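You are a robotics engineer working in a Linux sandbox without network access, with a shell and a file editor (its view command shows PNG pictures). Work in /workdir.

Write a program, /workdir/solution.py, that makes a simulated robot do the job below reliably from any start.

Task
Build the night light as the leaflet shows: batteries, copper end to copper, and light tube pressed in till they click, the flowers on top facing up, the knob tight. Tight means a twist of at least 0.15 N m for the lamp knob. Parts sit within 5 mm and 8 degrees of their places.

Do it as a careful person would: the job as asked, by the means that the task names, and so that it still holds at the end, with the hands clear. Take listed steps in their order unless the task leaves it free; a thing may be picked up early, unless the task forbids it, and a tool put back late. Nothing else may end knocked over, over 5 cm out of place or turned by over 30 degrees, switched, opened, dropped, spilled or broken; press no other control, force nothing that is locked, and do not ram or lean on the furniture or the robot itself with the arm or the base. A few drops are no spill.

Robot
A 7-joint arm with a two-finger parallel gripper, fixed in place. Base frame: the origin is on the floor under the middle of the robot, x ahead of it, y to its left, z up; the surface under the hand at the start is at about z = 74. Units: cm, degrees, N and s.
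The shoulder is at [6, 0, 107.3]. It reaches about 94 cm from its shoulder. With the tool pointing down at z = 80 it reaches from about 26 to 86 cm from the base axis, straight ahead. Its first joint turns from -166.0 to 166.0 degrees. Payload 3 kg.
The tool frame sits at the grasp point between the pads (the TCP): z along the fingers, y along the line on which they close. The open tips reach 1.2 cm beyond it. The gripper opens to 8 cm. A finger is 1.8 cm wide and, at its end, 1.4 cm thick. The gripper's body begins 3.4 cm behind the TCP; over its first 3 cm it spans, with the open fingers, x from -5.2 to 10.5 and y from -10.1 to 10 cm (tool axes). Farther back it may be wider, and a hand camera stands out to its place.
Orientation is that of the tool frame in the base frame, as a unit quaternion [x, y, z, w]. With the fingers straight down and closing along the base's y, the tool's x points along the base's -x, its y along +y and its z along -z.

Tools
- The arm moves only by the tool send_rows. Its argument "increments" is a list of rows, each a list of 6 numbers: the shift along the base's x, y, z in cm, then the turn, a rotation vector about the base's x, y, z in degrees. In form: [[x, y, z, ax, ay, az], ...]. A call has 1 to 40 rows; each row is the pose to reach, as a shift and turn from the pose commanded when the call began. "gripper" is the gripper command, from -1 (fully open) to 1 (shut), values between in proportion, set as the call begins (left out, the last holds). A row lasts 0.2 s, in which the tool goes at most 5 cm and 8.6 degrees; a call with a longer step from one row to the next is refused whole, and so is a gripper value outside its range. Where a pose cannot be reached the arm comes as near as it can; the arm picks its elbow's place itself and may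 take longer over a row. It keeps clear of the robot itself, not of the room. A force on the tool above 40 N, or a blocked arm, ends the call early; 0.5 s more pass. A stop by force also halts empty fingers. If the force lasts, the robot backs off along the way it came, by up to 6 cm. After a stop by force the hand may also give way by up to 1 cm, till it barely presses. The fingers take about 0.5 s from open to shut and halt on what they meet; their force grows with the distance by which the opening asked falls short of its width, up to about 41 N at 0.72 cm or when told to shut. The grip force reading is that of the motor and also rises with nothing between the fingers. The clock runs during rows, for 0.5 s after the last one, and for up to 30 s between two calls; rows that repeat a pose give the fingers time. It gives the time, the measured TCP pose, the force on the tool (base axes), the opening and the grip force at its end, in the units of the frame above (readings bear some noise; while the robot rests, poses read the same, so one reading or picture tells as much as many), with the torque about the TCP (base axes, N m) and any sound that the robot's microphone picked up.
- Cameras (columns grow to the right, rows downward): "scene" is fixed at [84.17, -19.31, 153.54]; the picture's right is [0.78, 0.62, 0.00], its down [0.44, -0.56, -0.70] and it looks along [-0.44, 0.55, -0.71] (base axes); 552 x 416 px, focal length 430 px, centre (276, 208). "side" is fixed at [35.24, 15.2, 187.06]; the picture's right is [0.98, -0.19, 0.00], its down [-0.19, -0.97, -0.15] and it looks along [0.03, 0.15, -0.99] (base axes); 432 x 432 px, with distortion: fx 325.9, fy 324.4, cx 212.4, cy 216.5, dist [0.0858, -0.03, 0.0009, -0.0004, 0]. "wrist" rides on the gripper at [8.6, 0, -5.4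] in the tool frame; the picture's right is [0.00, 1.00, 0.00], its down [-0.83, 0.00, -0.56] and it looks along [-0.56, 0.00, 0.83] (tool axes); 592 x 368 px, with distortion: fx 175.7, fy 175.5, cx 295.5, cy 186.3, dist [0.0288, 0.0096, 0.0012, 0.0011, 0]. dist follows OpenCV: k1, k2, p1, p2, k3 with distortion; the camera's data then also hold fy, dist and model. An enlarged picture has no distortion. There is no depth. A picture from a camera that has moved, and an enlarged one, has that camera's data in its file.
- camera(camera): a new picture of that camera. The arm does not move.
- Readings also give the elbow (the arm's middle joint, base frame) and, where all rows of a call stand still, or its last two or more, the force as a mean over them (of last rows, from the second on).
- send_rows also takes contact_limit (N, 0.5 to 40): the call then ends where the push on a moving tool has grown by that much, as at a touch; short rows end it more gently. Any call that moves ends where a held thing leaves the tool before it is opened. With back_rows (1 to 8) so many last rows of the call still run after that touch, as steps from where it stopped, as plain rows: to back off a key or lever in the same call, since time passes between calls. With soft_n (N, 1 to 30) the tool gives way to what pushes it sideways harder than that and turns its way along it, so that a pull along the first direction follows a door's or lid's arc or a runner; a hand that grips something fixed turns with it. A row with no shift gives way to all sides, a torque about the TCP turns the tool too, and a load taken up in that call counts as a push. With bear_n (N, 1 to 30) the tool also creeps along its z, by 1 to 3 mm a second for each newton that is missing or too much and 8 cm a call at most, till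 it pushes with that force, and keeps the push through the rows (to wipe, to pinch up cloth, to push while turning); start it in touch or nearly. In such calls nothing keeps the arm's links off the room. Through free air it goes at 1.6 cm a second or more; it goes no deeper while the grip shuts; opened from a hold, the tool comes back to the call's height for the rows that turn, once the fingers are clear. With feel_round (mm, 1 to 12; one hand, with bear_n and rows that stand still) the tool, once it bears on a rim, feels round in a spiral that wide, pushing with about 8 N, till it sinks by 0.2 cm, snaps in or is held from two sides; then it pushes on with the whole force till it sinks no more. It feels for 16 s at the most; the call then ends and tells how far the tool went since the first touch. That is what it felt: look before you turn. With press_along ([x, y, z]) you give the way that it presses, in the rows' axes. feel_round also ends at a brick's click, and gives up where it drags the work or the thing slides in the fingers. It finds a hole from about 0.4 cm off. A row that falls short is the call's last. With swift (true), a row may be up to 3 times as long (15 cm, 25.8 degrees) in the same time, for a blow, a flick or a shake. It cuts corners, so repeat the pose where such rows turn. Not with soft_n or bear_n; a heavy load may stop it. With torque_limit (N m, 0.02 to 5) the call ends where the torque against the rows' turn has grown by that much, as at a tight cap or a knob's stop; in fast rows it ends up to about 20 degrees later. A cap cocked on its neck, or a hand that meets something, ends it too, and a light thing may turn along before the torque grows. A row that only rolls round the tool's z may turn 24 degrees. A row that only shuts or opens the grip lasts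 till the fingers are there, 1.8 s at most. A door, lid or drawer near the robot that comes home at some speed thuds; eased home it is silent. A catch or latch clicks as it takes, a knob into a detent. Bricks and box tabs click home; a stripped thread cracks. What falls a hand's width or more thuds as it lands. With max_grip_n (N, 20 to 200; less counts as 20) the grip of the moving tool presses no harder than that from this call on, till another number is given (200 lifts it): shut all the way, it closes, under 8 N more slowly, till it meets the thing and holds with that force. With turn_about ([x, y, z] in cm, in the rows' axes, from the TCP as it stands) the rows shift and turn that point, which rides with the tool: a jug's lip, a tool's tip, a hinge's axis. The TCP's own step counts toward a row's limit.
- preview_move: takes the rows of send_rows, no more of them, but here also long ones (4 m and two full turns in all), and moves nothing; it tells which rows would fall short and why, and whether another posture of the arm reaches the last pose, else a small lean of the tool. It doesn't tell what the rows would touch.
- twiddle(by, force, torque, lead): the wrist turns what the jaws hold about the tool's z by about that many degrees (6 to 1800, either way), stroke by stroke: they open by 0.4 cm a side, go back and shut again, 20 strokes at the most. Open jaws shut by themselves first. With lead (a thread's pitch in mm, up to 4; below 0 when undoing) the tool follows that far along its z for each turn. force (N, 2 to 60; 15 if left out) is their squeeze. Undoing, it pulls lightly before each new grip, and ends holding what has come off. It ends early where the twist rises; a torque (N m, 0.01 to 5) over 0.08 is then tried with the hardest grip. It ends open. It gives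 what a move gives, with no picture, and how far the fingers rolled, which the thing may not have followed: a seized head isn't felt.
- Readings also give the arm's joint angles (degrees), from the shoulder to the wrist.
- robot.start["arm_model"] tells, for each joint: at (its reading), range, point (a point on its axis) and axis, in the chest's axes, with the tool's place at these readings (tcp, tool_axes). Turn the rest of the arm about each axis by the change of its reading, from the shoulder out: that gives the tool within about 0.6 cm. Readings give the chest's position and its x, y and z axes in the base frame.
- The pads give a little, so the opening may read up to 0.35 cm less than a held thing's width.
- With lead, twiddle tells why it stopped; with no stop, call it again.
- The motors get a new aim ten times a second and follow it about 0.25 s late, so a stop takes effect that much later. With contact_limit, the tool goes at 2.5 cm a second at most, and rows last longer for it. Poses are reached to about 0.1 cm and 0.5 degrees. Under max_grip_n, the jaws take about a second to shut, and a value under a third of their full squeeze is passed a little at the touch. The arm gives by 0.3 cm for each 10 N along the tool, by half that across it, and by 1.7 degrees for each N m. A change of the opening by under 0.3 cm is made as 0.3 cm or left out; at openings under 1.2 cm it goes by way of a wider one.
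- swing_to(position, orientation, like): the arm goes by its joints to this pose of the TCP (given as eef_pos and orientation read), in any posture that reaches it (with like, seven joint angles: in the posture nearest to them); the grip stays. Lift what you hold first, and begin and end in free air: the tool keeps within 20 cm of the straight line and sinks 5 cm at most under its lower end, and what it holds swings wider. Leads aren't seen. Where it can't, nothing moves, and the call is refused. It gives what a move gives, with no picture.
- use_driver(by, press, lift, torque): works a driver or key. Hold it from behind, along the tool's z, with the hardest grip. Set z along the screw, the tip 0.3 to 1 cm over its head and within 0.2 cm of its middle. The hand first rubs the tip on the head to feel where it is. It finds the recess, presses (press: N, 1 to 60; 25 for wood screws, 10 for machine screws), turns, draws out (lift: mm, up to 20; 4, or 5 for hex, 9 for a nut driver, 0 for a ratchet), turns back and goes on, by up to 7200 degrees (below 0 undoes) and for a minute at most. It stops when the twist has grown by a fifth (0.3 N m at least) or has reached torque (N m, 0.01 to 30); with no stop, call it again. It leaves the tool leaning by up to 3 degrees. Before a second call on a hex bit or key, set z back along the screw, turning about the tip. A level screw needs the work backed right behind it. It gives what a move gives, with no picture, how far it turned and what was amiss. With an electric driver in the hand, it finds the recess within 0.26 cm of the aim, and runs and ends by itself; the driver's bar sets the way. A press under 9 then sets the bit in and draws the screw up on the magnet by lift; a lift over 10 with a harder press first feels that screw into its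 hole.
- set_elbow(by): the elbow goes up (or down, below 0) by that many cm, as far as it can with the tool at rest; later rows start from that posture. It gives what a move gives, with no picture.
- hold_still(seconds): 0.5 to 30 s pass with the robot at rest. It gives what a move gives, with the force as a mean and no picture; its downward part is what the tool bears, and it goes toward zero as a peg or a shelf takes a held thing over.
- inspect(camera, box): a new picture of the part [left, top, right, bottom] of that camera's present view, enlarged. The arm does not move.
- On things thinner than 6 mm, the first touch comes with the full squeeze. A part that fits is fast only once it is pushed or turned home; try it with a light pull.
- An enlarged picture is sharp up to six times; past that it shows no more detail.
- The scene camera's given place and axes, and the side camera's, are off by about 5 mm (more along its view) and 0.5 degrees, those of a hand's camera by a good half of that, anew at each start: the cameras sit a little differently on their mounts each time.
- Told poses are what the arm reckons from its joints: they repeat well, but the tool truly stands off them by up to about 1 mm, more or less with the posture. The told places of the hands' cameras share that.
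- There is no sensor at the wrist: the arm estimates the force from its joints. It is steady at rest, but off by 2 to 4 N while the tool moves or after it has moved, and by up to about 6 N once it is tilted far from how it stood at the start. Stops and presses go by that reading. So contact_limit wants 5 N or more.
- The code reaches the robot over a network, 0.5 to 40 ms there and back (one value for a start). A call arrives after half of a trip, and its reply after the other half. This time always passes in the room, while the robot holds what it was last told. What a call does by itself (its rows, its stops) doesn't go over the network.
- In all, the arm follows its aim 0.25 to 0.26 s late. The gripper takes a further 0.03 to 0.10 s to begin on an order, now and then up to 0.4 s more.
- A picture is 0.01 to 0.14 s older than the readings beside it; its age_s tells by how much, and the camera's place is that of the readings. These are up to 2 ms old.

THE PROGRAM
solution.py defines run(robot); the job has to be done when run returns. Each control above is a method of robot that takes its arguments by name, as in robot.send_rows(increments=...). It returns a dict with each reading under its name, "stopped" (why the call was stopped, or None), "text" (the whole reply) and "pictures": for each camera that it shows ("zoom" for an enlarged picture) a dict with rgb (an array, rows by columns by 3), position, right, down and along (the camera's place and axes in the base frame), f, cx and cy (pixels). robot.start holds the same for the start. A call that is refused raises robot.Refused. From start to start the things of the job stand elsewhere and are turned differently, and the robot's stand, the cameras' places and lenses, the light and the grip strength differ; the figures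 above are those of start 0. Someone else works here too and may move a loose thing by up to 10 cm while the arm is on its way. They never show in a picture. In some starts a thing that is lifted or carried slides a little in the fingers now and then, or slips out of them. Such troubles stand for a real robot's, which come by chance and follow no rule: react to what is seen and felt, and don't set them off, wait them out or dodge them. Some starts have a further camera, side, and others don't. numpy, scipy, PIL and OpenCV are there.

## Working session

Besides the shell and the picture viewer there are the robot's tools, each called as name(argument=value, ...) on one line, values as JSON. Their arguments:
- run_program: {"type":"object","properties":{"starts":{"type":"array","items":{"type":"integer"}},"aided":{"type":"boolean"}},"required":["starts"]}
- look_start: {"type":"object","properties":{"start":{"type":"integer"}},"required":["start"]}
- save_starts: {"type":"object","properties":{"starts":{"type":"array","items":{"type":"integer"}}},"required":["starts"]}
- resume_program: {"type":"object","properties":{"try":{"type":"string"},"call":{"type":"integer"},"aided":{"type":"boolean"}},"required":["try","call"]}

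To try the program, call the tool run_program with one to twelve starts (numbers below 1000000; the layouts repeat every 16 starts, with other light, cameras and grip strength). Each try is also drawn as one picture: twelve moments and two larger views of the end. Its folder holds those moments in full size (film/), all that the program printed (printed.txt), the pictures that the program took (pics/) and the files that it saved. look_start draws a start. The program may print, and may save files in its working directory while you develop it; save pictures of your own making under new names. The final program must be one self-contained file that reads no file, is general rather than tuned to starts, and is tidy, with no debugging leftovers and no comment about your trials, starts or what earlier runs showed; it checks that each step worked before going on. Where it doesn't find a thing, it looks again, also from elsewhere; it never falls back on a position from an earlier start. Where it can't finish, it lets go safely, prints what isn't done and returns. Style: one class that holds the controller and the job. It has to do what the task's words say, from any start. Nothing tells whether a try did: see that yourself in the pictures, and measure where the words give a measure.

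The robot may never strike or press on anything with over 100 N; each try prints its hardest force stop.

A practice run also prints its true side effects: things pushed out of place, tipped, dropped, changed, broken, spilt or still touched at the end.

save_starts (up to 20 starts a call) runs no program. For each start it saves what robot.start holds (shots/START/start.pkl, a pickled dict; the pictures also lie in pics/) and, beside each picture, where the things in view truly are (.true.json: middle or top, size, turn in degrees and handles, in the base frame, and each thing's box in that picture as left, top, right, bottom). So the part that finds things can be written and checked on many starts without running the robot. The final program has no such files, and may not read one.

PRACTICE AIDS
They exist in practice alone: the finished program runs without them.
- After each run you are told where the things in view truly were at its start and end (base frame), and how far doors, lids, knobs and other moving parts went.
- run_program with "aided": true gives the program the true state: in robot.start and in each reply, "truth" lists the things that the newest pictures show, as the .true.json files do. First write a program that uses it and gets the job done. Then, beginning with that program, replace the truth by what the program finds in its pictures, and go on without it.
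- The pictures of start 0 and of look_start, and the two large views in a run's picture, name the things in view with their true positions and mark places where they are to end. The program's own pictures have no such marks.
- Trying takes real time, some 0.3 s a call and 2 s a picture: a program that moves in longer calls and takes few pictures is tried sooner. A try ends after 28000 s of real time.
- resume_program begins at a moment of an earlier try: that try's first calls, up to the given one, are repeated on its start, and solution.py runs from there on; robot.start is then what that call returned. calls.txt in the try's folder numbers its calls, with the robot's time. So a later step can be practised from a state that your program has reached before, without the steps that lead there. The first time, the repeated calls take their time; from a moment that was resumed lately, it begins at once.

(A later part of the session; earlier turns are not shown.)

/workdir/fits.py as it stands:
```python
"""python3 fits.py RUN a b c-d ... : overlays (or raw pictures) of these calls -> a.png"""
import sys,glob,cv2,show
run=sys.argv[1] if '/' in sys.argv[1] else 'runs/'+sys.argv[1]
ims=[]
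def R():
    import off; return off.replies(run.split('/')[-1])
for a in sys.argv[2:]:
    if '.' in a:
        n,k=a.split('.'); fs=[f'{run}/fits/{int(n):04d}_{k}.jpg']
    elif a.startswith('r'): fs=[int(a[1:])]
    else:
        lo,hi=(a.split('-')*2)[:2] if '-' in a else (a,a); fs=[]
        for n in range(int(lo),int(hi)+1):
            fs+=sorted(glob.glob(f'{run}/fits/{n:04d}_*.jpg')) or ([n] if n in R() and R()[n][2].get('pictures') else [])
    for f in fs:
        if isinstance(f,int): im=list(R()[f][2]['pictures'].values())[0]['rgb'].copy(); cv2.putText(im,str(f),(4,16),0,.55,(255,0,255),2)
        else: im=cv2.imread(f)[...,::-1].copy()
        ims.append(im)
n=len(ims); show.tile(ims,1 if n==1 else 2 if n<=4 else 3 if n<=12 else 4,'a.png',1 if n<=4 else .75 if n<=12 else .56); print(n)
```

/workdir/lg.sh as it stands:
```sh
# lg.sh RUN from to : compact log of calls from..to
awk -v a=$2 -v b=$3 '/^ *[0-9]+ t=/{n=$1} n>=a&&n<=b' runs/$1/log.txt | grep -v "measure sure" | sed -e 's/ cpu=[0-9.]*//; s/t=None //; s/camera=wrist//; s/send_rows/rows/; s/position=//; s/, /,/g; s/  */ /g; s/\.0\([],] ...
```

run_program(starts=[1,2,3,7,8,9,11,12,13,14,15,21], aided=true)

```text
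start 1: the program ran to its end; ended at 191 s after 162 calls; force stops 0; side effects: lamp cover on the floor; picture: runs/024_start1/film.png
truly, at the start (base frame, cm): lamp foot middle [54.9, 55.3, 76.7], turned -71.0 degrees; battery cover middle [8.1, 77.9, 76.7], turned 46.0 degrees; red ring middle [62.4, 35.0, 75.4], turned 120.0 degrees; mirror disc middle [69.0, 12.8, 81.2], turned -41.0 degrees; orange ring middle [69.2, 53.1, 74.9], turned -43.0 degrees; mirror disc middle [72.6, 17.0, 81.2], turned -41.0 degrees; yellow ring middle [65.4, 23.3, 75.7], turned 92.0 degrees; mirror disc middle [76.3, 21.3, 81.2], turned -41.0 degrees; green ring middle [70.7, 30.8, 75.7], turned 116.0 degrees; mirror disc middle [79.9, 25.5, 81.2], turned -41.0 degrees; blue ring middle [66.8, 38.5, 75.7], turned 75.0 degrees; violet flower disc middle [83.5, 29.8, 81.2], turned -41.0 degrees; fibre washer middle [17.6, 71.7, 75.9], turned -41.0 degrees; lamp battery middle [34.4, 72.6, 75.5], turned -56.0 degrees; lamp battery middle [25.0, 74.5, 75.5], turned -20.0 degrees; light tube middle [26.5, 65.9, 81.3], turned -41.0 degrees
truly, at the end (base frame, cm): lamp foot middle [54.9, 55.3, 76.7], turned -71.0 degrees; battery cover middle [28.7, 17.7, 14.6], turned -123.0 degrees; red ring middle [62.4, 35.0, 75.4], turned 120.0 degrees; mirror disc middle [69.0, 12.8, 81.2], turned -41.0 degrees; orange ring middle [69.2, 53.1, 74.9], turned -43.0 degrees; mirror disc middle [72.6, 17.0, 81.2], turned -41.0 degrees; yellow ring middle [65.4, 23.3, 75.7], turned 92.0 degrees; mirror disc middle [76.3, 21.3, 81.2], turned -41.0 degrees; green ring middle [70.7, 30.8, 75.7], turned 116.0 degrees; mirror disc middle [79.9, 25.5, 81.2], turned -41.0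 degrees; blue ring middle [66.8, 38.5, 75.7], turned 75.0 degrees; violet flower disc middle [83.5, 29.8, 81.2], turned -41.0 degrees; fibre washer middle [17.6, 71.7, 75.9], turned -41.0 degrees; lamp battery middle [53.8, 58.4, 76.6], turned -71.0 degrees; lamp battery middle [56.0, 52.2, 76.6], turned -70.0 degrees; light tube middle [26.5, 65.9, 81.3], turned -41.0 degrees
first battery: it cannot be placed as it is held
cover: there is no clear way for the arm
cover: there is no place to set it down
cover: there is no place to set it down
cover: there is no place to set it down
cover: there is no place to set it down
cover: there is no place to set it down
cover: there is no place to set it down
letting go: there is no place to set it down
Not done: cover, tube, red ring, mirror disc 1, orange ring, mirror disc 2, yellow ring, mirror disc 3, green ring, mirror disc 4, blue ring, flower disc, washer, knob
calls 162 time 191.4

start 2: the program ran to its end; ended at 868 s after 538 calls; force stops 0; side effects: none; picture: runs/024_start2/film.png
truly, at the start (base frame, cm): lamp foot middle [43.3, 59.1, 76.7], turned 43.0 degrees; battery cover middle [19.0, 82.6, 76.7], turned 156.0 degrees; red ring middle [61.7, 37.1, 75.7], turned 8.0 degrees; mirror disc middle [62.2, 13.2, 81.2], turned -45.0 degrees; orange ring middle [65.9, 45.0, 75.4], turned -83.0 degrees; mirror disc middle [66.1, 17.2, 81.2], turned -45.0 degrees; yellow ring middle [45.9, 23.0, 75.4], turned 153.0 degrees; mirror disc middle [70.0, 21.1, 81.2], turned -45.0 degrees; green ring middle [53.2, 19.0, 75.7], turned -95.0 degrees; mirror disc middle [74.0, 25.1, 81.2], turned -45.0 degrees; blue ring middle [64.3, 30.8, 75.7], turned 50.0 degrees; violet flower disc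 middle [77.9, 29.1, 81.2], turned -45.0 degrees; fibre washer middle [17.0, 66.6, 75.9], turned -47.0 degrees; lamp battery middle [26.1, 73.7, 75.5], turned 161.0 degrees; lamp battery middle [31.2, 68.9, 75.5], turned 121.0 degrees; light tube middle [25.3, 60.0, 81.3], turned -47.0 degrees
truly, at the end (base frame, cm): lamp foot middle [43.3, 59.2, 76.7], turned 42.0 degrees; battery cover middle [43.3, 59.2, 77.5], turned 130.0 degrees; red ring middle [43.3, 59.2, 80.7], turned -10.0 degrees; mirror disc middle [43.3, 59.1, 81.7], turned 24.0 degrees; orange ring middle [43.3, 59.1, 82.6], turned -166.0 degrees; mirror disc middle [43.3, 59.1, 83.6], turned 23.0 degrees; yellow ring middle [43.3, 59.2, 84.5], turned 9.0 degrees; mirror disc middle [43.3, 59.1, 85.5], turned 24.0 degrees; green ring middle [43.3, 59.2, 86.5], turned -45.0 degrees; mirror disc middle [43.3, 59.2, 87.4], turned 25.0 degrees; blue ring middle [43.3, 59.2, 88.4], turned 111.0 degrees; violet flower disc middle [43.3, 59.2, 89.3], turned 117.0 degrees; fibre washer middle [43.3, 59.2, 89.5], turned -56.0 degrees; lamp battery middle [40.9, 56.9, 76.6], turned 42.0 degrees; lamp battery middle [45.7, 61.4, 76.6], turned 43.0 degrees; light tube middle [43.3, 59.2, 84.6], turned -54.0 degrees
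second battery: it cannot be placed as it is held
The night light is built.
calls 538 time 868.1

start 3: the program ran to its end; ended at 385 s after 236 calls; force stops 0; side effects: none; picture: runs/024_start3/film.png
truly, at the start (base frame, cm): lamp foot middle [49.2, 37.4, 76.7], turned 54.0 degrees; battery cover middle [13.3, 73.6, 76.7], turned 29.0 degrees; red ring middle [50.2, 7.3, 75.7], turned -168.0 degrees; mirror disc middle [57.5, 0.9, 81.2], turned -45.0 degrees; orange ring middle [76.4, 25.9, 74.9], turned -54.0 degrees; mirror disc middle [61.5, 4.8, 81.2], turned -45.0 degrees; yellow ring middle [42.8, 11.3, 75.7], turned 105.0 degrees; mirror disc middle [65.5, 8.7, 81.2], turned -45.0 degrees; green ring middle [51.9, 18.7, 75.7], turned 99.0 degrees; mirror disc middle [69.4, 12.7, 81.2], turned -45.0 degrees; blue ring middle [56.3, -3.2, 75.7], turned 43.0 degrees; violet flower disc middle [73.4, 16.6, 81.2], turned -45.0 degrees; fibre washer middle [12.0, 60.7, 75.9], turned -46.0 degrees; lamp battery middle [12.4, 44.0, 75.5], turned 119.0 degrees; lamp battery middle [25.5, 56.3, 75.5], turned 91.0 degrees; light tube middle [20.3, 54.2, 81.3], turned -46.0 degrees
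truly, at the end (base frame, cm): lamp foot middle [48.9, 37.2, 76.7], turned 53.0 degrees; battery cover middle [13.3, 73.6, 76.7], turned 29.0 degrees; red ring middle [50.2, 7.3, 75.7], turned -168.0 degrees; mirror disc middle [57.5, 0.9, 81.2], turned -45.0 degrees; orange ring middle [76.4, 25.9, 74.9], turned -54.0 degrees; mirror disc middle [61.5, 4.8, 81.2], turned -45.0 degrees; yellow ring middle [42.8, 11.3, 75.7], turned 105.0 degrees; mirror disc middle [65.5, 8.7, 81.2], turned -45.0 degrees; green ring middle [51.9, 18.7, 75.7], turned 99.0 degrees; mirror disc middle [69.4, 12.7, 81.2], turned -45.0 degrees; blue ring middle [56.3, -3.2, 75.7], turned 43.0 degrees; violet flower disc middle [73.4, 16.6, 81.2], turned -45.0 degrees; fibre washer middle [12.0, 60.7, 75.9], turned -46.0 degrees; lamp battery middle [50.9, 39.9, 76.6], turned 53.0 degrees; lamp battery middle [46.9, 34.6, 77.1], turned 57.0 degrees; light tube middle [20.3, 54.2, 81.3], turned -46.0 degrees
second battery: it did not click
second battery: the fingers did not close on it as they should
second battery: the fingers did not close on it as they should
second battery: the fingers did not close on it as they should
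second battery: the fingers did not close on it as they should
second battery: it is not to be seen
second battery: it is not to be seen
Not done: second battery, cover, tube, red ring, mirror disc 1, orange ring, mirror disc 2, yellow ring, mirror disc 3, green ring, mirror disc 4, blue ring, flower disc, washer, knob
calls 236 time 384.5

start 7: the program ran to its end; ended at 829 s after 515 calls; force stops 0; side effects: none; picture: runs/024_start7/film.png
truly, at the start (base frame, cm): lamp foot middle [50.1, 39.7, 76.7], turned -98.0 degrees; battery cover middle [27.8, 73.7, 76.5], turned -41.0 degrees; red ring middle [70.1, -8.3, 75.7], turned -7.0 degrees; mirror disc middle [67.7, -1.3, 81.2], turned -45.0 degrees; orange ring middle [76.8, 33.1, 74.9], turned -48.0 degrees; mirror disc middle [71.6, 2.7, 81.2], turned -45.0 degrees; yellow ring middle [62.6, 8.5, 75.7], turned 19.0 degrees; mirror disc middle [75.6, 6.7, 81.2], turned -45.0 degrees; green ring middle [71.1, 17.5, 75.7], turned 20.0 degrees; mirror disc middle [79.6, 10.6, 81.2], turned -45.0 degrees; blue ring middle [53.1, 10.0, 75.7], turned -172.0 degrees; violet flower disc middle [83.5, 14.6, 81.2], turned -45.0 degrees; fibre washer middle [22.3, 53.3, 75.9], turned -48.0 degrees; lamp battery middle [19.8, 62.4, 75.5], turned 58.0 degrees; lamp battery middle [43.9, 47.4, 74.7], turned 129.0 degrees; light tube middle [30.5, 46.5, 81.3], turned -48.0 degrees
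truly, at the end (base frame, cm): lamp foot middle [50.2, 39.7, 76.7], turned -98.0 degrees; battery cover middle [50.1, 39.7, 77.5], turned -69.0 degrees; red ring middle [50.1, 39.7, 80.7], turned -31.0 degrees; mirror disc middle [50.1, 39.7, 81.7], turned 23.0 degrees; orange ring middle [50.1, 39.7, 82.6], turned -31.0 degrees; mirror disc middle [50.1, 39.7, 83.6], turned 14.0 degrees; yellow ring middle [50.1, 39.7, 84.5], turned 64.0 degrees; mirror disc middle [50.1, 39.7, 85.5], turned 16.0 degrees; green ring middle [50.1, 39.7, 86.5], turned 35.0 degrees; mirror disc middle [50.1, 39.7, 87.4], turned 17.0 degrees; blue ring middle [50.1, 39.7, 88.4], turned -142.0 degrees; violet flower disc middle [50.1, 39.7, 89.3], turned 100.0 degrees; fibre washer middle [50.1, 39.7, 89.5], turned -95.0 degrees; lamp battery middle [49.7, 36.5, 76.6], turned -97.0 degrees; lamp battery middle [50.6, 43.0, 76.6], turned -97.0 degrees; light tube middle [50.2, 39.7, 84.6], turned -56.0 degrees
green ring: it slipped out of the fingers
The night light is built.
calls 515 time 829.2

start 8: the program ran to its end; ended at 876 s after 515 calls; force stops 0; side effects: none; picture: runs/024_start8/film.png
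truly, at the start (base frame, cm): lamp foot middle [39.6, 50.5, 76.7], turned -83.0 degrees; battery cover middle [16.6, 84.6, 76.7], turned -169.0 degrees; red ring middle [41.2, 18.8, 75.7], turned -59.0 degrees; mirror disc middle [53.3, 9.9, 81.2], turned -50.0 degrees; orange ring middle [77.8, 44.8, 74.9], turned 64.0 degrees; mirror disc middle [57.6, 13.5, 81.2], turned -50.0 degrees; yellow ring middle [44.8, 14.7, 75.7], turned -140.0 degrees; mirror disc middle [61.8, 17.1, 81.2], turned -50.0 degrees; green ring middle [53.0, 22.8, 75.7], turned 151.0 degrees; mirror disc middle [66.1, 20.8, 81.2], turned -50.0 degrees; blue ring middle [45.8, 21.2, 75.7], turned -17.0 degrees; violet flower disc middle [70.4, 24.4, 81.2], turned -50.0 degrees; fibre washer middle [14.5, 66.6, 75.9], turned -47.0 degrees; lamp battery middle [27.2, 64.3, 75.5], turned 153.0 degrees; lamp battery middle [9.2, 74.1, 75.5], turned 19.0 degrees; light tube middle [22.8, 60.0, 81.3], turned -47.0 degrees
truly, at the end (base frame, cm): lamp foot middle [39.6, 50.6, 76.7], turned -83.0 degrees; battery cover middle [39.7, 50.6, 77.5], turned 159.0 degrees; red ring middle [39.6, 50.6, 80.7], turned 9.0 degrees; mirror disc middle [39.6, 50.6, 81.7], turned 18.0 degrees; orange ring middle [39.7, 50.5, 82.6], turned 46.0 degrees; mirror disc middle [39.7, 50.5, 83.6], turned 19.0 degrees; yellow ring middle [39.6, 50.6, 84.5], turned -117.0 degrees; mirror disc middle [39.7, 50.5, 85.5], turned 21.0 degrees; green ring middle [39.7, 50.5, 86.5], turned -114.0 degrees; mirror disc middle [39.7, 50.5, 87.4], turned 19.0 degrees; blue ring middle [39.7, 50.6, 88.4], turned 24.0 degrees; violet flower disc middle [39.7, 50.6, 89.3], turned 112.0 degrees; fibre washer middle [39.7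, 50.5, 89.5], turned -60.0 degrees; lamp battery middle [40.1, 47.3, 76.6], turned -83.0 degrees; lamp battery middle [39.2, 53.8, 76.6], turned -83.0 degrees; light tube middle [39.6, 50.6, 84.6], turned -60.0 degrees
The night light is built.
calls 515 time 876.1

start 9: the program ran to its end; ended at 190 s after 179 calls; force stops 0; side effects: none; picture: runs/024_start9/film.png
truly, at the start (base frame, cm): lamp foot middle [47.1, 66.0, 76.7], turned -144.0 degrees; battery cover middle [25.7, 80.2, 76.7], turned 57.0 degrees; red ring middle [46.3, 33.4, 75.4], turned 9.0 degrees; mirror disc middle [61.9, 21.0, 81.2], turned -46.0 degrees; orange ring middle [66.8, 50.4, 75.7], turned 55.0 degrees; mirror disc middle [66.0, 24.9, 81.2], turned -46.0 degrees; yellow ring middle [53.7, 19.9, 74.9], turned -86.0 degrees; mirror disc middle [70.0, 28.8, 81.2], turned -46.0 degrees; green ring middle [85.6, 35.6, 75.7], turned -11.0 degrees; mirror disc middle [74.1, 32.6, 81.2], turned -46.0 degrees; blue ring middle [66.0, 38.1, 75.7], turned 35.0 degrees; violet flower disc middle [78.1, 36.5, 81.2], turned -46.0 degrees; fibre washer middle [12.3, 77.1, 75.9], turned -51.0 degrees; lamp battery middle [0.5, 77.0, 75.5], turned 174.0 degrees; lamp battery middle [9.9, 82.9, 75.5], turned 115.0 degrees; light tube middle [20.2, 69.9, 81.3], turned -51.0 degrees
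truly, at the end (base frame, cm): lamp foot middle [47.1, 66.0, 76.7], turned -144.0 degrees; battery cover middle [25.7, 80.2, 76.7], turned 57.0 degrees; red ring middle [46.3, 33.4, 75.4], turned 9.0 degrees; mirror disc middle [61.9, 21.0, 81.2], turned -46.0 degrees; orange ring middle [66.8, 50.4, 75.7], turned 55.0 degrees; mirror disc middle [66.0, 24.9, 81.2], turned -46.0 degrees; yellow ring middle [53.7, 19.9, 74.9], turned -86.0 degrees; mirror disc middle [70.0, 28.8, 81.2], turned -46.0 degrees; green ring middle [85.6, 35.6, 75.7], turned -11.0 degrees; mirror disc middle [74.1, 32.6, 81.2], turned -46.0 degrees; blue ring middle [66.0, 38.1, 75.7], turned 35.0 degrees; violet flower disc middle [78.1, 36.5, 81.2], turned -46.0 degrees; fibre washer middle [12.3, 77.1, 75.9], turned -51.0 degrees; lamp battery middle [49.7, 68.0, 77.3], turned 30.0 degrees; lamp battery middle [44.4, 64.1, 76.6], turned -143.0 degrees; light tube middle [20.2, 69.9, 81.3], turned -51.0 degrees
second battery: the hand does not get where it should
second battery: the hand does not get where it should
second battery: the hand does not get where it should
second battery: the hand does not get where it should
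second battery: the hand does not get where it should
second battery: the hand does not get where it should
second battery: the hand does not get where it should
Not done: second battery, cover, tube, red ring, mirror disc 1, orange ring, mirror disc 2, yellow ring, mirror disc 3, green ring, mirror disc 4, blue ring, flower disc, washer, knob
calls 179 time 190.5

start 11: the program ran to its end; ended at 172 s after 160 calls; force stops 0; side effects: none; picture: runs/024_start11/film.png
truly, at the start (base frame, cm): lamp foot middle [48.8, 42.1, 76.7], turned 141.0 degrees; battery cover middle [10.8, 79.9, 76.7], turned 35.0 degrees; red ring middle [54.8, 24.4, 75.7], turned -152.0 degrees; mirror disc middle [56.7, 10.7, 81.2], turned -45.0 degrees; orange ring middle [82.4, 44.0, 74.9], turned 4.0 degrees; mirror disc middle [60.6, 14.7, 81.2], turned -45.0 degrees; yellow ring middle [43.8, 22.3, 75.7], turned 179.0 degrees; mirror disc middle [64.6, 18.7, 81.2], turned -45.0 degrees; green ring middle [57.2, 29.3, 75.7], turned 163.0 degrees; mirror disc middle [68.5, 22.7, 81.2], turned -45.0 degrees; blue ring middle [49.7, 18.1, 75.7], turned 48.0 degrees; violet flower disc middle [72.5, 26.7, 81.2], turned -45.0 degrees; fibre washer middle [13.7, 64.7, 75.9], turned -38.0 degrees; lamp battery middle [15.8, 50.1, 75.5], turned -116.0 degrees; lamp battery middle [30.2, 63.3, 75.5], turned 106.0 degrees; light tube middle [22.9, 59.4, 81.3], turned -38.0 degrees
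truly, at the end (base frame, cm): lamp foot middle [48.8, 42.1, 76.7], turned 141.0 degrees; battery cover middle [37.6, 31.1, 75.9], turned -10.0 degrees; red ring middle [54.8, 24.4, 75.7], turned -152.0 degrees; mirror disc middle [56.7, 10.7, 81.2], turned -45.0 degrees; orange ring middle [82.4, 44.0, 74.9], turned 4.0 degrees; mirror disc middle [60.6, 14.7, 81.2], turned -45.0 degrees; yellow ring middle [43.8, 22.3, 75.7], turned 179.0 degrees; mirror disc middle [64.6, 18.7, 81.2], turned -45.0 degrees; green ring middle [57.2, 29.3, 75.7], turned 163.0 degrees; mirror disc middle [68.5, 22.7, 81.2], turned -45.0 degrees; blue ring middle [49.7, 18.1, 75.7], turned 48.0 degrees; violet flower disc middle [72.5, 26.7, 81.2], turned -45.0 degrees; fibre washer middle [13.8, 64.7, 75.9], turned -38.0 degrees; lamp battery middle [51.4, 40.0, 76.6], turned 140.0 degrees; lamp battery middle [46.3, 44.2, 76.6], turned 141.0 degrees; light tube middle [23.0, 59.4, 81.3], turned -38.0 degrees
cover: the lamp's foot is not to be seen
cover: there is no place to set it down
cover: there is no place to set it down
cover: there is no place to set it down
cover: there is no place to set it down
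cover: there is no place to set it down
cover: there is no place to set it down
letting go: there is no place to set it down
Not done: cover, tube, red ring, mirror disc 1, orange ring, mirror disc 2, yellow ring, mirror disc 3, green ring, mirror disc 4, blue ring, flower disc, washer, knob
calls 160 time 172.0

start 12: the program ran to its end; ended at 819 s after 504 calls; force stops 0; side effects: none; picture: runs/024_start12/film.png
truly, at the start (base frame, cm): lamp foot middle [43.7, 59.1, 76.7], turned 97.0 degrees; battery cover middle [26.3, 79.0, 76.7], turned 137.0 degrees; red ring middle [65.4, 11.7, 75.7], turned -128.0 degrees; mirror disc middle [66.0, 15.9, 81.2], turned -52.0 degrees; orange ring middle [65.0, 49.3, 74.9], turned 45.0 degrees; mirror disc middle [70.4, 19.3, 81.2], turned -52.0 degrees; yellow ring middle [53.7, 25.2, 75.7], turned 157.0 degrees; mirror disc middle [74.8, 22.8, 81.2], turned -52.0 degrees; green ring middle [65.8, 29.4, 75.7], turned 14.0 degrees; mirror disc middle [79.2, 26.3, 81.2], turned -52.0 degrees; blue ring middle [57.2, 32.4, 75.7], turned 82.0 degrees; violet flower disc middle [83.6, 29.8, 81.2], turned -52.0 degrees; fibre washer middle [17.0, 73.1, 75.9], turned -44.0 degrees; lamp battery middle [13.5, 62.3, 75.5], turned 0.0 degrees; lamp battery middle [4.2, 75.2, 75.5], turned -109.0 degrees; light tube middle [25.6, 66.9, 81.3], turned -44.0 degrees
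truly, at the end (base frame, cm): lamp foot middle [43.7, 59.1, 76.7], turned 97.0 degrees; battery cover middle [43.6, 59.1, 77.5], turned 134.0 degrees; red ring middle [43.7, 59.1, 80.7], turned -115.0 degrees; mirror disc middle [43.7, 59.2, 81.7], turned 26.0 degrees; orange ring middle [43.7, 59.1, 82.6], turned 67.0 degrees; mirror disc middle [43.6, 59.2, 83.6], turned 29.0 degrees; yellow ring middle [43.7, 59.1, 84.5], turned -160.0 degrees; mirror disc middle [43.7, 59.1, 85.5], turned 27.0 degrees; green ring middle [43.7, 59.1, 86.5], turned 80.0 degrees; mirror disc middle [43.7, 59.1, 87.4], turned 29.0 degrees; blue ring middle [43.7, 59.1, 88.4], turned 99.0 degrees; violet flower disc middle [43.7, 59.1, 89.3], turned 113.0 degrees; fibre washer middle [43.7, 59.1, 89.5], turned -59.0 degrees; lamp battery middle [44.1, 55.9, 76.6], turned 98.0 degrees; lamp battery middle [43.3, 62.4, 76.6], turned 96.0 degrees; light tube middle [43.7, 59.1, 84.6], turned -57.0 degrees
The night light is built.
calls 504 time 818.8

start 13: the program ran to its end; ended at 1097 s after 664 calls; force stops 0; side effects: none; picture: runs/024_start13/film.png
truly, at the start (base frame, cm): lamp foot middle [55.9, 51.5, 76.7], turned -147.0 degrees; battery cover middle [20.6, 81.1, 76.7], turned 63.0 degrees; red ring middle [64.4, 5.6, 75.4], turned 81.0 degrees; mirror disc middle [65.6, 11.6, 81.2], turned -47.0 degrees; orange ring middle [71.7, 41.5, 75.7], turned 136.0 degrees; mirror disc middle [69.7, 15.4, 81.2], turned -47.0 degrees; yellow ring middle [62.7, 29.6, 75.7], turned -50.0 degrees; mirror disc middle [73.8, 19.2, 81.2], turned -47.0 degrees; green ring middle [57.9, 19.3, 75.7], turned -149.0 degrees; mirror disc middle [77.9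, 23.1, 81.2], turned -47.0 degrees; blue ring middle [59.4, 12.6, 75.7], turned -160.0 degrees; violet flower disc middle [82.0, 26.9, 81.2], turned -47.0 degrees; fibre washer middle [20.5, 66.6, 75.9], turned -52.0 degrees; lamp battery middle [24.9, 63.3, 75.5], turned 44.0 degrees; lamp battery middle [11.4, 70.0, 75.5], turned 60.0 degrees; light tube middle [28.2, 59.3, 81.3], turned -52.0 degrees
truly, at the end (base frame, cm): lamp foot middle [56.1, 51.3, 76.7], turned -144.0 degrees; battery cover middle [56.1, 51.3, 77.5], turned 29.0 degrees; red ring middle [56.1, 51.2, 80.7], turned 85.0 degrees; mirror disc middle [56.1, 51.3, 81.7], turned 3.0 degrees; orange ring middle [56.1, 51.2, 82.6], turned 145.0 degrees; mirror disc middle [56.1, 51.2, 83.6], turned 23.0 degrees; yellow ring middle [56.1, 51.2, 84.5], turned -23.0 degrees; mirror disc middle [56.1, 51.2, 85.5], turned 11.0 degrees; green ring middle [56.1, 51.2, 86.5], turned -86.0 degrees; mirror disc middle [56.1, 51.2, 87.4], turned 9.0 degrees; blue ring middle [56.0, 51.2, 88.4], turned -133.0 degrees; violet flower disc middle [56.1, 51.2, 89.3], turned 93.0 degrees; fibre washer middle [56.1, 51.2, 89.5], turned -78.0 degrees; lamp battery middle [53.4, 49.3, 76.6], turned -143.0 degrees; lamp battery middle [58.8, 53.2, 76.6], turned -144.0 degrees; light tube middle [56.1, 51.3, 84.6], turned -76.0 degrees
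first battery: it did not click
first battery: the fingers did not close on it as they should
first battery: the fingers did not close on it as they should
first battery: the fingers did not close on it as they should
mirror disc 2: it does not show clearly in the fingers
The night light is built.
calls 664 time 1097.0

start 14: the program ran to its end; ended at 753 s after 484 calls; force stops 0; side effects: none; picture: runs/024_start14/film.png
truly, at the start (base frame, cm): lamp foot middle [66.2, -9.6, 76.7], turned 46.0 degrees; battery cover middle [60.5, 37.3, 76.6], turned -101.0 degrees; red ring middle [41.9, -30.0, 75.4], turned -21.0 degrees; mirror disc middle [46.4, -41.0, 81.2], turned -91.0 degrees; orange ring middle [78.6, -26.5, 74.9], turned 138.0 degrees; mirror disc middle [52.0, -41.1, 81.2], turned -91.0 degrees; yellow ring middle [47.5, -53.1, 74.9], turned -124.0 degrees; mirror disc middle [57.6, -41.3, 81.2], turned -91.0 degrees; green ring middle [51.4, -29.2, 75.7], turned -148.0 degrees; mirror disc middle [63.2, -41.4, 81.2], turned -91.0 degrees; blue ring middle [56.0, -24.4, 75.7], turned 96.0 degrees; violet flower disc middle [68.8, -41.5, 81.2], turned -91.0 degrees; fibre washer middle [52.5, 24.3, 75.9], turned -89.0 degrees; lamp battery middle [42.7, 30.5, 75.5], turned 79.0 degrees; lamp battery middle [63.1, 15.3, 75.5], turned 133.0 degrees; light tube middle [54.1, 13.8, 81.3], turned -89.0 degrees
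truly, at the end (base frame, cm): lamp foot middle [66.2, -9.6, 76.7], turned 46.0 degrees; battery cover middle [66.2, -9.7, 77.5], turned -145.0 degrees; red ring middle [66.2, -9.7, 80.7], turned -26.0 degrees; mirror disc middle [66.2, -9.6, 81.7], turned -36.0 degrees; orange ring middle [66.2, -9.7, 82.6], turned 155.0 degrees; mirror disc middle [66.2, -9.7, 83.6], turned -38.0 degrees; yellow ring middle [66.2, -9.7, 84.5], turned -110.0 degrees; mirror disc middle [66.2, -9.7, 85.5], turned -41.0 degrees; green ring middle [66.2, -9.7, 86.5], turned -164.0 degrees; mirror disc middle [66.2, -9.6, 87.4], turned -41.0 degrees; blue ring middle [66.2, -9.6, 88.4], turned 112.0 degrees; violet flower disc middle [66.2, -9.7, 89.3], turned 55.0 degrees; fibre washer middle [66.2, -9.7, 89.5], turned -132.0 degrees; lamp battery middle [68.5, -7.3, 76.6], turned 46.0 degrees; lamp battery middle [63.9, -12.0, 76.7], turned 46.0 degrees; light tube middle [66.2, -9.6, 84.6], turned -114.0 degrees
The night light is built.
calls 484 time 752.6

start 15: the program ran to its end; ended at 833 s after 513 calls; force stops 0; side effects: none; picture: runs/024_start15/film.png
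truly, at the start (base frame, cm): lamp foot middle [51.1, 52.4, 76.7], turned -55.0 degrees; battery cover middle [14.9, 76.8, 76.7], turned -15.0 degrees; red ring middle [58.3, 18.5, 75.7], turned -148.0 degrees; mirror disc middle [67.1, 6.5, 81.2], turned -45.0 degrees; orange ring middle [74.8, 38.5, 75.7], turned 147.0 degrees; mirror disc middle [71.1, 10.4, 81.2], turned -45.0 degrees; yellow ring middle [61.6, 15.1, 75.7], turned -127.0 degrees; mirror disc middle [75.1, 14.4, 81.2], turned -45.0 degrees; green ring middle [67.4, 22.7, 75.7], turned 32.0 degrees; mirror disc middle [79.1, 18.3, 81.2], turned -45.0 degrees; blue ring middle [65.4, 18.2, 75.7], turned -35.0 degrees; violet flower disc middle [83.1, 22.2, 81.2], turned -45.0 degrees; fibre washer middle [17.8, 63.9, 75.9], turned -48.0 degrees; lamp battery middle [19.0, 54.0, 75.5], turned 89.0 degrees; lamp battery middle [32.4, 65.9, 75.5], turned 41.0 degrees; light tube middle [26.0, 57.1, 81.3], turned -48.0 degrees
truly, at the end (base frame, cm): lamp foot middle [51.1, 52.4, 76.7], turned -55.0 degrees; battery cover middle [51.1, 52.4, 77.5], turned -50.0 degrees; red ring middle [51.0, 52.4, 80.7], turned -94.0 degrees; mirror disc middle [51.1, 52.4, 81.7], turned 19.0 degrees; orange ring middle [51.0, 52.4, 82.6], turned 164.0 degrees; mirror disc middle [51.1, 52.4, 83.6], turned 18.0 degrees; yellow ring middle [51.1, 52.4, 84.5], turned -78.0 degrees; mirror disc middle [51.1, 52.4, 85.5], turned 17.0 degrees; green ring middle [51.1, 52.4, 86.5], turned 40.0 degrees; mirror disc middle [51.1, 52.4, 87.4], turned 17.0 degrees; blue ring middle [51.1, 52.4, 88.4], turned 47.0 degrees; violet flower disc middle [51.0, 52.4, 89.3], turned 93.0 degrees; fibre washer middle [51.0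, 52.4, 89.5], turned -74.0 degrees; lamp battery middle [53.0, 49.7, 76.7], turned -54.0 degrees; lamp battery middle [49.2, 55.1, 76.6], turned -56.0 degrees; light tube middle [51.1, 52.4, 84.6], turned -73.0 degrees
The night light is built.
calls 513 time 832.8

start 21: the program ran to its end; ended at 769 s after 489 calls; force stops 0; side effects: none; picture: runs/024_start21/film.png
truly, at the start (base frame, cm): lamp foot middle [48.2, 46.4, 76.7], turned -1.0 degrees; battery cover middle [21.8, 82.3, 76.7], turned 86.0 degrees; red ring middle [56.0, 23.2, 75.7], turned 103.0 degrees; mirror disc middle [66.1, 7.8, 81.2], turned -40.0 degrees; orange ring middle [73.1, 34.4, 75.7], turned -40.0 degrees; mirror disc middle [69.7, 12.0, 81.2], turned -40.0 degrees; yellow ring middle [65.3, 32.8, 75.7], turned 101.0 degrees; mirror disc middle [73.4, 16.3, 81.2], turned -40.0 degrees; green ring middle [63.9, 22.0, 75.7], turned -139.0 degrees; mirror disc middle [77.0, 20.6, 81.2], turned -40.0 degrees; blue ring middle [58.2, 9.4, 75.7], turned 80.0 degrees; violet flower disc middle [80.6, 24.8, 81.2], turned -40.0 degrees; fibre washer middle [16.5, 65.5, 75.9], turned -48.0 degrees; lamp battery middle [12.8, 63.5, 75.5], turned 35.0 degrees; lamp battery middle [7.5, 69.2, 75.5], turned 102.0 degrees; light tube middle [24.6, 58.6, 81.3], turned -48.0 degrees
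truly, at the end (base frame, cm): lamp foot middle [48.2, 46.4, 76.7], turned -1.0 degrees; battery cover middle [48.2, 46.4, 77.5], turned 50.0 degrees; red ring middle [48.2, 46.3, 80.7], turned 137.0 degrees; mirror disc middle [48.2, 46.3, 81.7], turned 8.0 degrees; orange ring middle [48.2, 46.3, 82.6], turned -141.0 degrees; mirror disc middle [48.2, 46.3, 83.6], turned 8.0 degrees; yellow ring middle [48.2, 46.3, 84.5], turned 158.0 degrees; mirror disc middle [48.2, 46.3, 85.5], turned 12.0 degrees; green ring middle [48.2, 46.4, 86.5], turned -98.0 degrees; mirror disc middle [48.2, 46.3, 87.4], turned 11.0 degrees; blue ring middle [48.2, 46.3, 88.4], turned 119.0 degrees; violet flower disc middle [48.2, 46.3, 89.3], turned 106.0 degrees; fibre washer middle [48.2, 46.3, 89.5], turned -72.0 degrees; lamp battery middle [44.9, 46.5, 76.6], turned -1.0 degrees; lamp battery middle [51.5, 46.3, 76.6], turned -1.0 degrees; light tube middle [48.2, 46.4, 84.6], turned -71.0 degrees
The night light is built.
calls 489 time 769.3
```

```bash
cd /workdir; for n in 1 11; do grep -n "===\|!!!" runs/024_start$n/log.txt | head -9; done; sh lg.sh 024_start1 135 162 190
```

```text
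104:=== do first battery (state 39)
125:!!! first battery it cannot be placed as it is held
126:=== recover (state 51)
138:=== do first battery (state 60)
191:=== do second battery (state 95)
246:=== do cover (state 132)
267:!!! cover there is no clear way for the arm
268:=== recover (state 144)
272:!!! recover there is no place to set it down
104:=== do first battery (state 39)
159:=== do second battery (state 76)
215:=== do cover (state 112)
272:!!! cover the lamp's foot is not to be seen
273:=== recover (state 144)
276:!!! recover there is no place to set it down
277:=== recover (state 146)
280:!!! recover there is no place to set it down
281:=== recover (state 148)
 135 t=155.4 swing_to [7.9,78.1,87.9] like=[89,57,-0,58,0,65,9] -> p=[7.94,78.05,87.92] F=[-1.8,0,-1.1] w=5.3 
 136 inspect 
 fit0 measure score 0.88 at [ 7.98 77.9 74.85] axis [ 0. -0. 1.]
 fit1 measure score 0.88 at [ 7.98 77.9 74.85] axis [ 0. -0. 1.]
 remember cover [ 7.98 77.9 74.85] axis [ 0. -0. 1.] | ERR [-0.12 0. 0.07] truth yaw 46.0 tilt 0
 137 t=157.2 rows n=1 to=[0.12,-0.11,-0.58,-0.07,0.09,-0.18] -> p=[8.05,77.94,87.33] F=[-1.8,1.2,-0.4] w=5.3 
 138 t=158.3 rows n=3 to=[0.01,-0,-4.99,-0.07,0.09,0.3] -> p=[8.06,77.98,82.39] F=[-1.1,-1,0.1] w=5.3 
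 139 inspect 
 fit0 measure score 0.85 at [ 7.96 77.89 74.85] axis [ 0. -0.01 1. ]
 remember cover [ 7.96 77.89 74.85] axis [ 0. -0. 1.] | ERR [-0.14 -0.01 0.07] truth yaw 46.0 tilt 0
 140 t=159.3 rows n=1 to=[-0,-0.05,-1.34,0.06,-0.25,-0.02] -> p=[8.07,77.91,81.07] F=[0.7,-0.1,1.3] w=5.3 
 141 t=161.1 rows n=6 to=[-0.01,0.02,-2.22,-0.01,-0.16,-0.02] contact_limit=6 -> p=[8.08,77.96,78.84] F=[0.6,0.1,1.1] w=5.3 
 142 t=162.5 rows n=1 to=[0,0,0,0,0,0] gripper=1.0 max_grip_n=200 -> p=[8.08,77.96,78.85] F=[0.7,0.1,0.9] w=3.42 
 143 t=164.1 rows n=5 to=[0,0,3,0,0,0] -> p=[8.02,77.93,81.83] F=[-0.4,-0.5,-1.7] w=3.42 
 144 t=164.9 rows n=1 to=[0,0,3,0,0,0] -> p=[8.07,77.87,84.81] F=[-1.7,-0.2,-0.7] w=3.42 
!!! cover there is no clear way for the arm
=== recover (state 144)
 145 t=165.7 rows n=1 to=[0,0,0.51,0,0,0] -> p=[8.07,77.96,85.33] F=[-3.2,0.8,-2.6] w=3.42 
 146 t=169.3 swing_to [35.1,33,108] like=[49,-19,-0,138,0,61,-0] -> p=[35.01,32.98,108.01] F=[0,-0.9,2.1] w=3.42 
 147 camera 
!!! recover there is no place to set it down
=== recover (state 147)
 148 t=170.6 swing_to [35.1,33,108] like=[49,-19,-0,138,0,61,-0] -> p=[35.01,33.03,108.01] F=[0.1,-0.9,1.9] w=3.42 
 149 camera 
!!! recover there is no place to set it down
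=== recover (state 149)
 150 t=171.8 swing_to [35.1,33,108] like=[49,-19,-0,138,0,61,-0] -> p=[35.01,33.03,108.01] F=[0,-0.9,2] w=3.42 
 151 camera 
!!! recover there is no place to set it down
=== recover (state 151)
 152 t=173.0 swing_to [35.1,33,108] like=[49,-19,-0,138,0,61,-0] -> p=[35.01,33.03,108.01] F=[0,-1,2] w=3.42 
 153 camera 
!!! recover there is no place to set it down
=== recover (state 153)
 154 t=174.1 swing_to [35.1,33,108] like=[49,-19,-0,138,0,61,-0] -> p=[35.01,33.03,108.01] F=[0.1,-0.9,2] w=3.42 
 155 camera 
!!! recover there is no place to set it down
=== recover (state 155)
 156 t=175.3 swing_to [35.1,33,108] like=[49,-19,-0,138,0,61,-0] -> p=[35.01,33.03,108.01] F=[0.1,-0.9,2] w=3.42 
 157 camera 
!!! recover there is no place to set it down
=== recover (state 157)
 158 t=176.5 swing_to [35.1,33,108] like=[49,-19,-0,138,0,61,-0] -> p=[35.01,33.03,108.01] F=[0,-0.9,2] w=3.42 
 159 camera 
!!! recover there is no place to set it down
 160 t=189.5 rows n=35 to=[0,0,-34.02,0,0,0] contact_limit=6 -> p=[34.98,33.07,78.04] F=[-1.2,0.3,2.3] w=3.42 stopped in row 32: the force on the tool changed by as much as was asked
 161 t=190.5 rows n=1 to=[0,0,0,0,0,0] gripper=-0.13 -> p=[34.98,33.06,78.04] F=[-1.1,-0.3,1.9] w=4.53 
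 162 t=191.4 rows n=2 to=[0,0,3.25,0,0,0] -> p=[35.08,32.98,81.24] F=[0.8,-1.4,1] w=4.53 heard: thud
```

```bash
cd /workdir; sh lg.sh 024_start11 118 146 190
```

```text
 118 t=127.1 rows n=3 to=[-0.02,0.86,-4.85,0.02,-0.07,-0.09] -> p=[10.75,79.07,82.42] F=[0.5,1.2,-0.8] w=5.36 
 119 inspect 
 fit0 measure score 0.85 at [10.85 79.93 74.86] axis [-0. -0. 1.]
 remember cover [10.85 79.93 74.86] axis [0. 0. 1.] | ERR [-0.05 0.03 0.08] truth yaw 35.0 tilt 0
 120 t=128.2 rows n=1 to=[0.03,0.29,-1.29,0.02,-0.07,-0.09] -> p=[10.8,79.37,81.11] F=[1.1,1.1,0.1] w=5.36 
 121 t=129.9 rows n=6 to=[-0.02,0.37,-2.15,0.02,0.4,0.12] contact_limit=6 -> p=[10.81,79.75,78.93] F=[-0.6,1,1.7] w=5.36 
 122 t=131.3 rows n=1 to=[0,0,0,0,0,0] gripper=1.0 max_grip_n=200 -> p=[10.81,79.74,78.92] F=[-0.6,1,1.8] w=3.58 
 123 t=132.9 rows n=5 to=[0,0,3,0,0,0] -> p=[10.79,79.71,81.91] F=[0,1.4,-2.5] w=3.58 
 124 t=133.6 rows n=1 to=[0,0,3,0,0,0] -> p=[10.77,79.67,84.89] F=[0.8,-0.1,-0.6] w=3.58 
 125 t=137.2 swing_to [54.1,46.7,87.6] like=[44,31,-0,108,-1,31,4] -> p=[54,46.86,87.6] F=[2.6,0.1,-0.7] w=3.58 
 126 inspect 
 fit0 measure_held score 0.72 at [54.05 46.93 87.6 ] axis [ 0.13 0.1 -0.99]
 held cover moved 0.03 in_hand [ 0.56 -0. 4.01] axis [-0.18 0. -0.98] | ERR [-0.05 0.09 0.07] truth yaw -14.0 tilt 0
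 127 inspect 
 fit0 measure_lamp score 0.63 at [48.8 42.18 74.05] axis [ 0. -0. 1.]
 lamp NOT [48.91 42.25 74.07] yaw 140.7 tilt 0.00 | ERR [ 0.11 0.15 -2.63] truth yaw 141.0 tilt 0
 128 t=140.9 swing_to [41.6,35.1,108] like=[45,-9,-0,127,-0,62,-0] -> p=[41.68,35.08,107.96] F=[1.2,1.9,-0.4] w=3.58 
 129 camera 
 130 t=142.4 swing_to [49.5,24.7,108] like=[30,-9,-0,127,-0,62,-0] -> p=[49.5,24.65,108] F=[-1.2,2.8,-1] w=3.58 
 131 camera 
 132 inspect 
 fit0 measure score 0.10 at [87.44 48.88 73.98] axis [-0. -0. 1.]
 133 inspect 
 fit0 measure score 0.13 at [45.07 41.74 73.8 ] axis [-0. 0. 1.]
 134 t=146.1 swing_to [31.3,43.1,108] like=[60,-9,-0,127,-0,62,-0] -> p=[31.28,43.13,107.94] F=[0.3,0.5,0.1] w=3.58 
 135 camera 
 136 inspect 
 fit0 measure score 0.10 at [49.16 37.11 73.75] axis [-0. -0. 1.]
 137 inspect 
 138 t=149.6 swing_to [55.3,8.3,108] like=[10,-9,-0,127,-0,62,-0] -> p=[55.32,8.27,108.03] F=[1.3,2.1,-0.5] w=3.58 
 139 camera 
 140 inspect 
 fit0 measure score 0.54 at [48.81 42.55 73.76] axis [0. 0. 1.]
 fit1 measure score 0.53 at [48.81 42.6 73.71] axis [0. 0. 1.]
 141 t=154.0 swing_to [15.1,49.1,108] like=[80,-9,-0,127,-0,62,-0] -> p=[15,49.15,107.98] F=[2.9,-0.1,0.7] w=3.58 
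 142 camera 
 143 inspect 
 144 inspect 
 fit0 measure score 0.18 at [48.05 42.03 74.39] axis [-0. -0. 1.]
!!! cover the lamp's foot is not to be seen
=== recover (state 144)
 145 t=157.1 swing_to [37.4,30.9,108] like=[45,-19,-0,138,-0,61,-0] -> p=[37.45,30.87,107.97] F=[0.5,-1.5,-1.7] w=3.58 
 146 camera 
!!! recover there is no place to set it down
=== recover (state 146)
```

```bash
cd /workdir; python3 fits.py 024_start11 127 140.0 r146 r129; cp a.png b.png; sh lg.sh 024_start3 95 135 190
```

```text
4
 95 t=93.7 rows n=1 to=[0.01,-0.11,-0.01,-0.26,0.07,-0.2] -> p=[47.17,34.09,79.39] F=[1.3,1.2,0.7] w=1.27 
 96 t=95.6 rows n=7 to=[0,0,-0.27,0,0,0] -> p=[47.14,34.03,79.12] F=[-1.2,0.7,-1] w=1.27 
 97 t=97.5 rows n=7 to=[0,0,-0.27,0,0,0] -> p=[47.12,34.04,78.85] F=[-0.4,2,0.6] w=1.3 
 98 t=99.5 rows n=7 to=[0,0,-0.27,0,0,0] -> p=[47.17,34.01,78.73] F=[0,0.8,3.3] w=1.3 
 99 t=101.5 rows n=7 to=[0,0,-0.27,0,0,0] -> p=[47.12,34.09,78.61] F=[-0.8,2,6.7] w=1.3 
 100 t=102.4 rows n=2 to=[0.01,0.03,-0.3,0.01,0.18,-0.02] contact_limit=6 -> p=[47.15,34.18,78.43] F=[-2.9,2.3,9] w=1.3 
 lowered True sway 0.15 left 0.92 release 0.80 entry 3.60
 101 t=103.7 rows n=1 to=[0,0,0,0,0,0] gripper=0.4 -> p=[47.09,34.09,78.42] F=[-2.9,-1.3,0.8] w=2.35 
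 102 t=104.8 rows n=3 to=[0,0,5.52,0,0,0] -> p=[47.08,34.08,83.53] F=[-0.9,0.7,1] w=2.4 
 103 inspect 
 fit0 measure score 0.83 at [47.09 34.77 77.39] axis [-0.79 0.59 -0.18]
 104 t=110.6 swing_to [47.1,34.8,83.4] like=[40,21,0,130,-0,29,-195] -> p=[47.12,34.71,83.46] F=[0.8,1.5,-0.6] w=2.4 
 105 t=111.6 rows n=1 to=[0,0,0,0,0,0] gripper=1.0 max_grip_n=200 -> p=[47.07,34.82,83.45] F=[0.8,0,0.6] w=0.0 
 106 t=112.7 rows n=3 to=[0.07,-0.11,-4.02,0.15,0.21,-0.27] -> p=[47.14,34.68,79.44] F=[0.6,1.4,3.1] w=0.0 
 107 t=113.6 rows n=2 to=[0,0,-0.25,0,0,0] -> p=[47.15,34.73,79.42] F=[-1.2,0.9,5.5] w=0.0 
 108 t=114.5 rows n=2 to=[0,0,-0.25,0,0,0] -> p=[47.17,34.76,79.38] F=[-3.5,1.5,11] w=0.0 
 109 t=115.5 rows n=2 to=[0,0,-0.25,0,0,0] -> p=[47.18,34.77,79.36] F=[-5.1,-1,17.6] w=0.0 
 110 t=116.4 rows n=2 to=[0,0,-0.25,0,0,0] -> p=[47.18,34.78,79.35] F=[-4.3,-1.2,21.6] w=0.0 
 111 t=117.3 rows n=2 to=[0,0,-0.25,0,0,0] -> p=[47.19,34.8,79.34] F=[-6.1,-2.3,27.7] w=0.0 
 112 t=118.0 rows n=1 to=[0,0,0.98,0,0,0] -> p=[47.16,34.75,79.37] F=[0.1,1.6,5.2] w=0.0 
 113 t=119.1 rows n=3 to=[0,0,4.58,0,0,0] -> p=[47.14,34.62,83.76] F=[-0.6,-0.5,-0.1] w=0.0 
!!! second battery it did not click
=== recover (state 113)
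 114 t=120.1 rows n=1 to=[0,0,0,0,0,0] gripper=0.69 -> p=[47.14,34.62,83.78] F=[-0.5,0,-0.1] w=1.19 
=== do second battery (state 114)
 115 t=121.4 rows n=1 to=[0,0,0,0,0,0] gripper=-0.67 -> p=[47.14,34.62,83.78] F=[-0.5,-0.1,0] w=6.72 
 116 t=127.1 swing_to [47.3,34.7,87.3] like=[40,16,0,130,-0,34,-15] -> p=[47.24,34.73,87.31] F=[0.6,1,-0.5] w=6.72 
 117 inspect 
 fit0 measure score 0.77 at [47.14 34.76 77.28] axis [-0.77 0.59 -0.23]
 remember second battery [47.14 34.76 77.28] axis [-0.77 0.59 -0.23] | ERR [-0.01 -0.08 0.19] truth yaw 59.0 tilt 30
 118 t=129.4 rows n=2 to=[-0.81,1.15,-0.68,-7.15,-5.7,-2.31] -> p=[46.43,35.83,86.65] F=[0.9,-0.3,0.1] w=6.72 
 119 t=132.1 rows n=11 to=[0.5,-0.56,-4.95,0.29,0.12,0.07] contact_limit=6 -> p=[46.92,35.24,81.65] F=[0.5,0.6,2.6] w=6.72 
 120 t=132.8 rows n=1 to=[0.01,0.03,0.05,-0.17,-0.25,-0.03] -> p=[46.97,35.31,81.75] F=[0.8,0.7,0.8] w=6.72 
 121 inspect 
 fit0 measure score 0.86 at [47.11 34.75 77.26] axis [-0.77 0.59 -0.23]
 remember second battery [47.11 34.75 77.26] axis [-0.77 0.59 -0.23] | ERR [-0.04 -0.08 0.18] truth yaw 59.0 tilt 30
 122 t=133.7 rows n=1 to=[0.06,-0.2,-1.33,0.34,0.01,-0.02] -> p=[47.02,35.12,80.38] F=[-0.4,0,0.7] w=6.72 
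 123 t=135.4 rows n=6 to=[0.23,-0.28,-2.13,-0.27,-0.3,-0.03] contact_limit=6 -> p=[47.23,34.86,78.27] F=[0.7,0.8,0.2] w=6.72 
 124 t=140.9 rows n=1 to=[0,0,0,0,0,0] gripper=1.0 max_grip_n=200 -> p=[47.14,34.98,78.41] F=[-3.7,1.7,3.4] w=5.24 
!!! second battery the fingers did not close on it as they should
=== recover (state 124)
 125 t=142.3 rows n=1 to=[0,0,0,0,0,0] gripper=-0.58 -> p=[47.15,35.04,78.43] F=[-0.1,1.5,0.1] w=6.32 
 126 t=143.4 rows n=3 to=[0,0,5.55,0,0,0] -> p=[47.22,34.83,83.79] F=[0.8,1.2,0.5] w=6.32 
=== do second battery (state 126)
 127 t=151.8 rows n=1 to=[0,0,0,0,0,0] gripper=-0.67 -> p=[47.24,34.85,83.8] F=[1,1.2,0.5] w=6.72 
 128 t=154.4 swing_to [48.9,39.5,85.9] like=[46,39,0,92,-12,79,3] -> p=[48.96,39.46,85.87] F=[-0.3,0.4,-0.2] w=6.72 
 129 inspect 
 fit0 measure score 0.79 at [47.28 34.74 77.42] axis [-0.79 0.55 -0.27]
 remember second battery [47.28 34.74 77.42] axis [-0.79 0.55 -0.27] | ERR [0.02 0. 0.13] truth yaw 62.0 tilt 30
 130 t=161.8 rows n=1 to=[-0.23,-0.09,-0.38,-1.11,-1.09,2.49] -> p=[48.66,39.36,85.52] F=[0.2,-0.1,0.8] w=6.72 
 131 t=164.6 rows n=11 to=[-0.68,-2.53,-4.28,0.26,-0.02,-0.37] contact_limit=6 -> p=[48.04,36.82,81.19] F=[1.6,0.3,0.6] w=6.72 
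 132 t=165.3 rows n=1 to=[-0.06,0.01,0.05,-0.03,-0.3,0.16] -> p=[47.92,36.85,81.29] F=[1,0,0.1] w=6.72 
 133 inspect 
 fit0 measure score 0.88 at [47.27 34.69 77.37] axis [-0.78 0.55 -0.28]
 remember second battery [47.27 34.69 77.37] axis [-0.78 0.55 -0.28] | ERR [ 0.01 -0.04 0.08] truth yaw 62.0 tilt 30
 134 t=166.1 rows n=1 to=[-0.13,-0.72,-1.16,0.17,0.44,0.15] -> p=[47.81,36.13,80.12] F=[1.8,0.9,-0.3] w=6.72 
 135 t=167.8 rows n=6 to=[-0.35,-1.11,-1.86,-0.12,-0.33,-0.36] contact_limit=6 -> p=[47.46,34.93,78.23] F=[0.7,0,-0.1] w=6.72 
```

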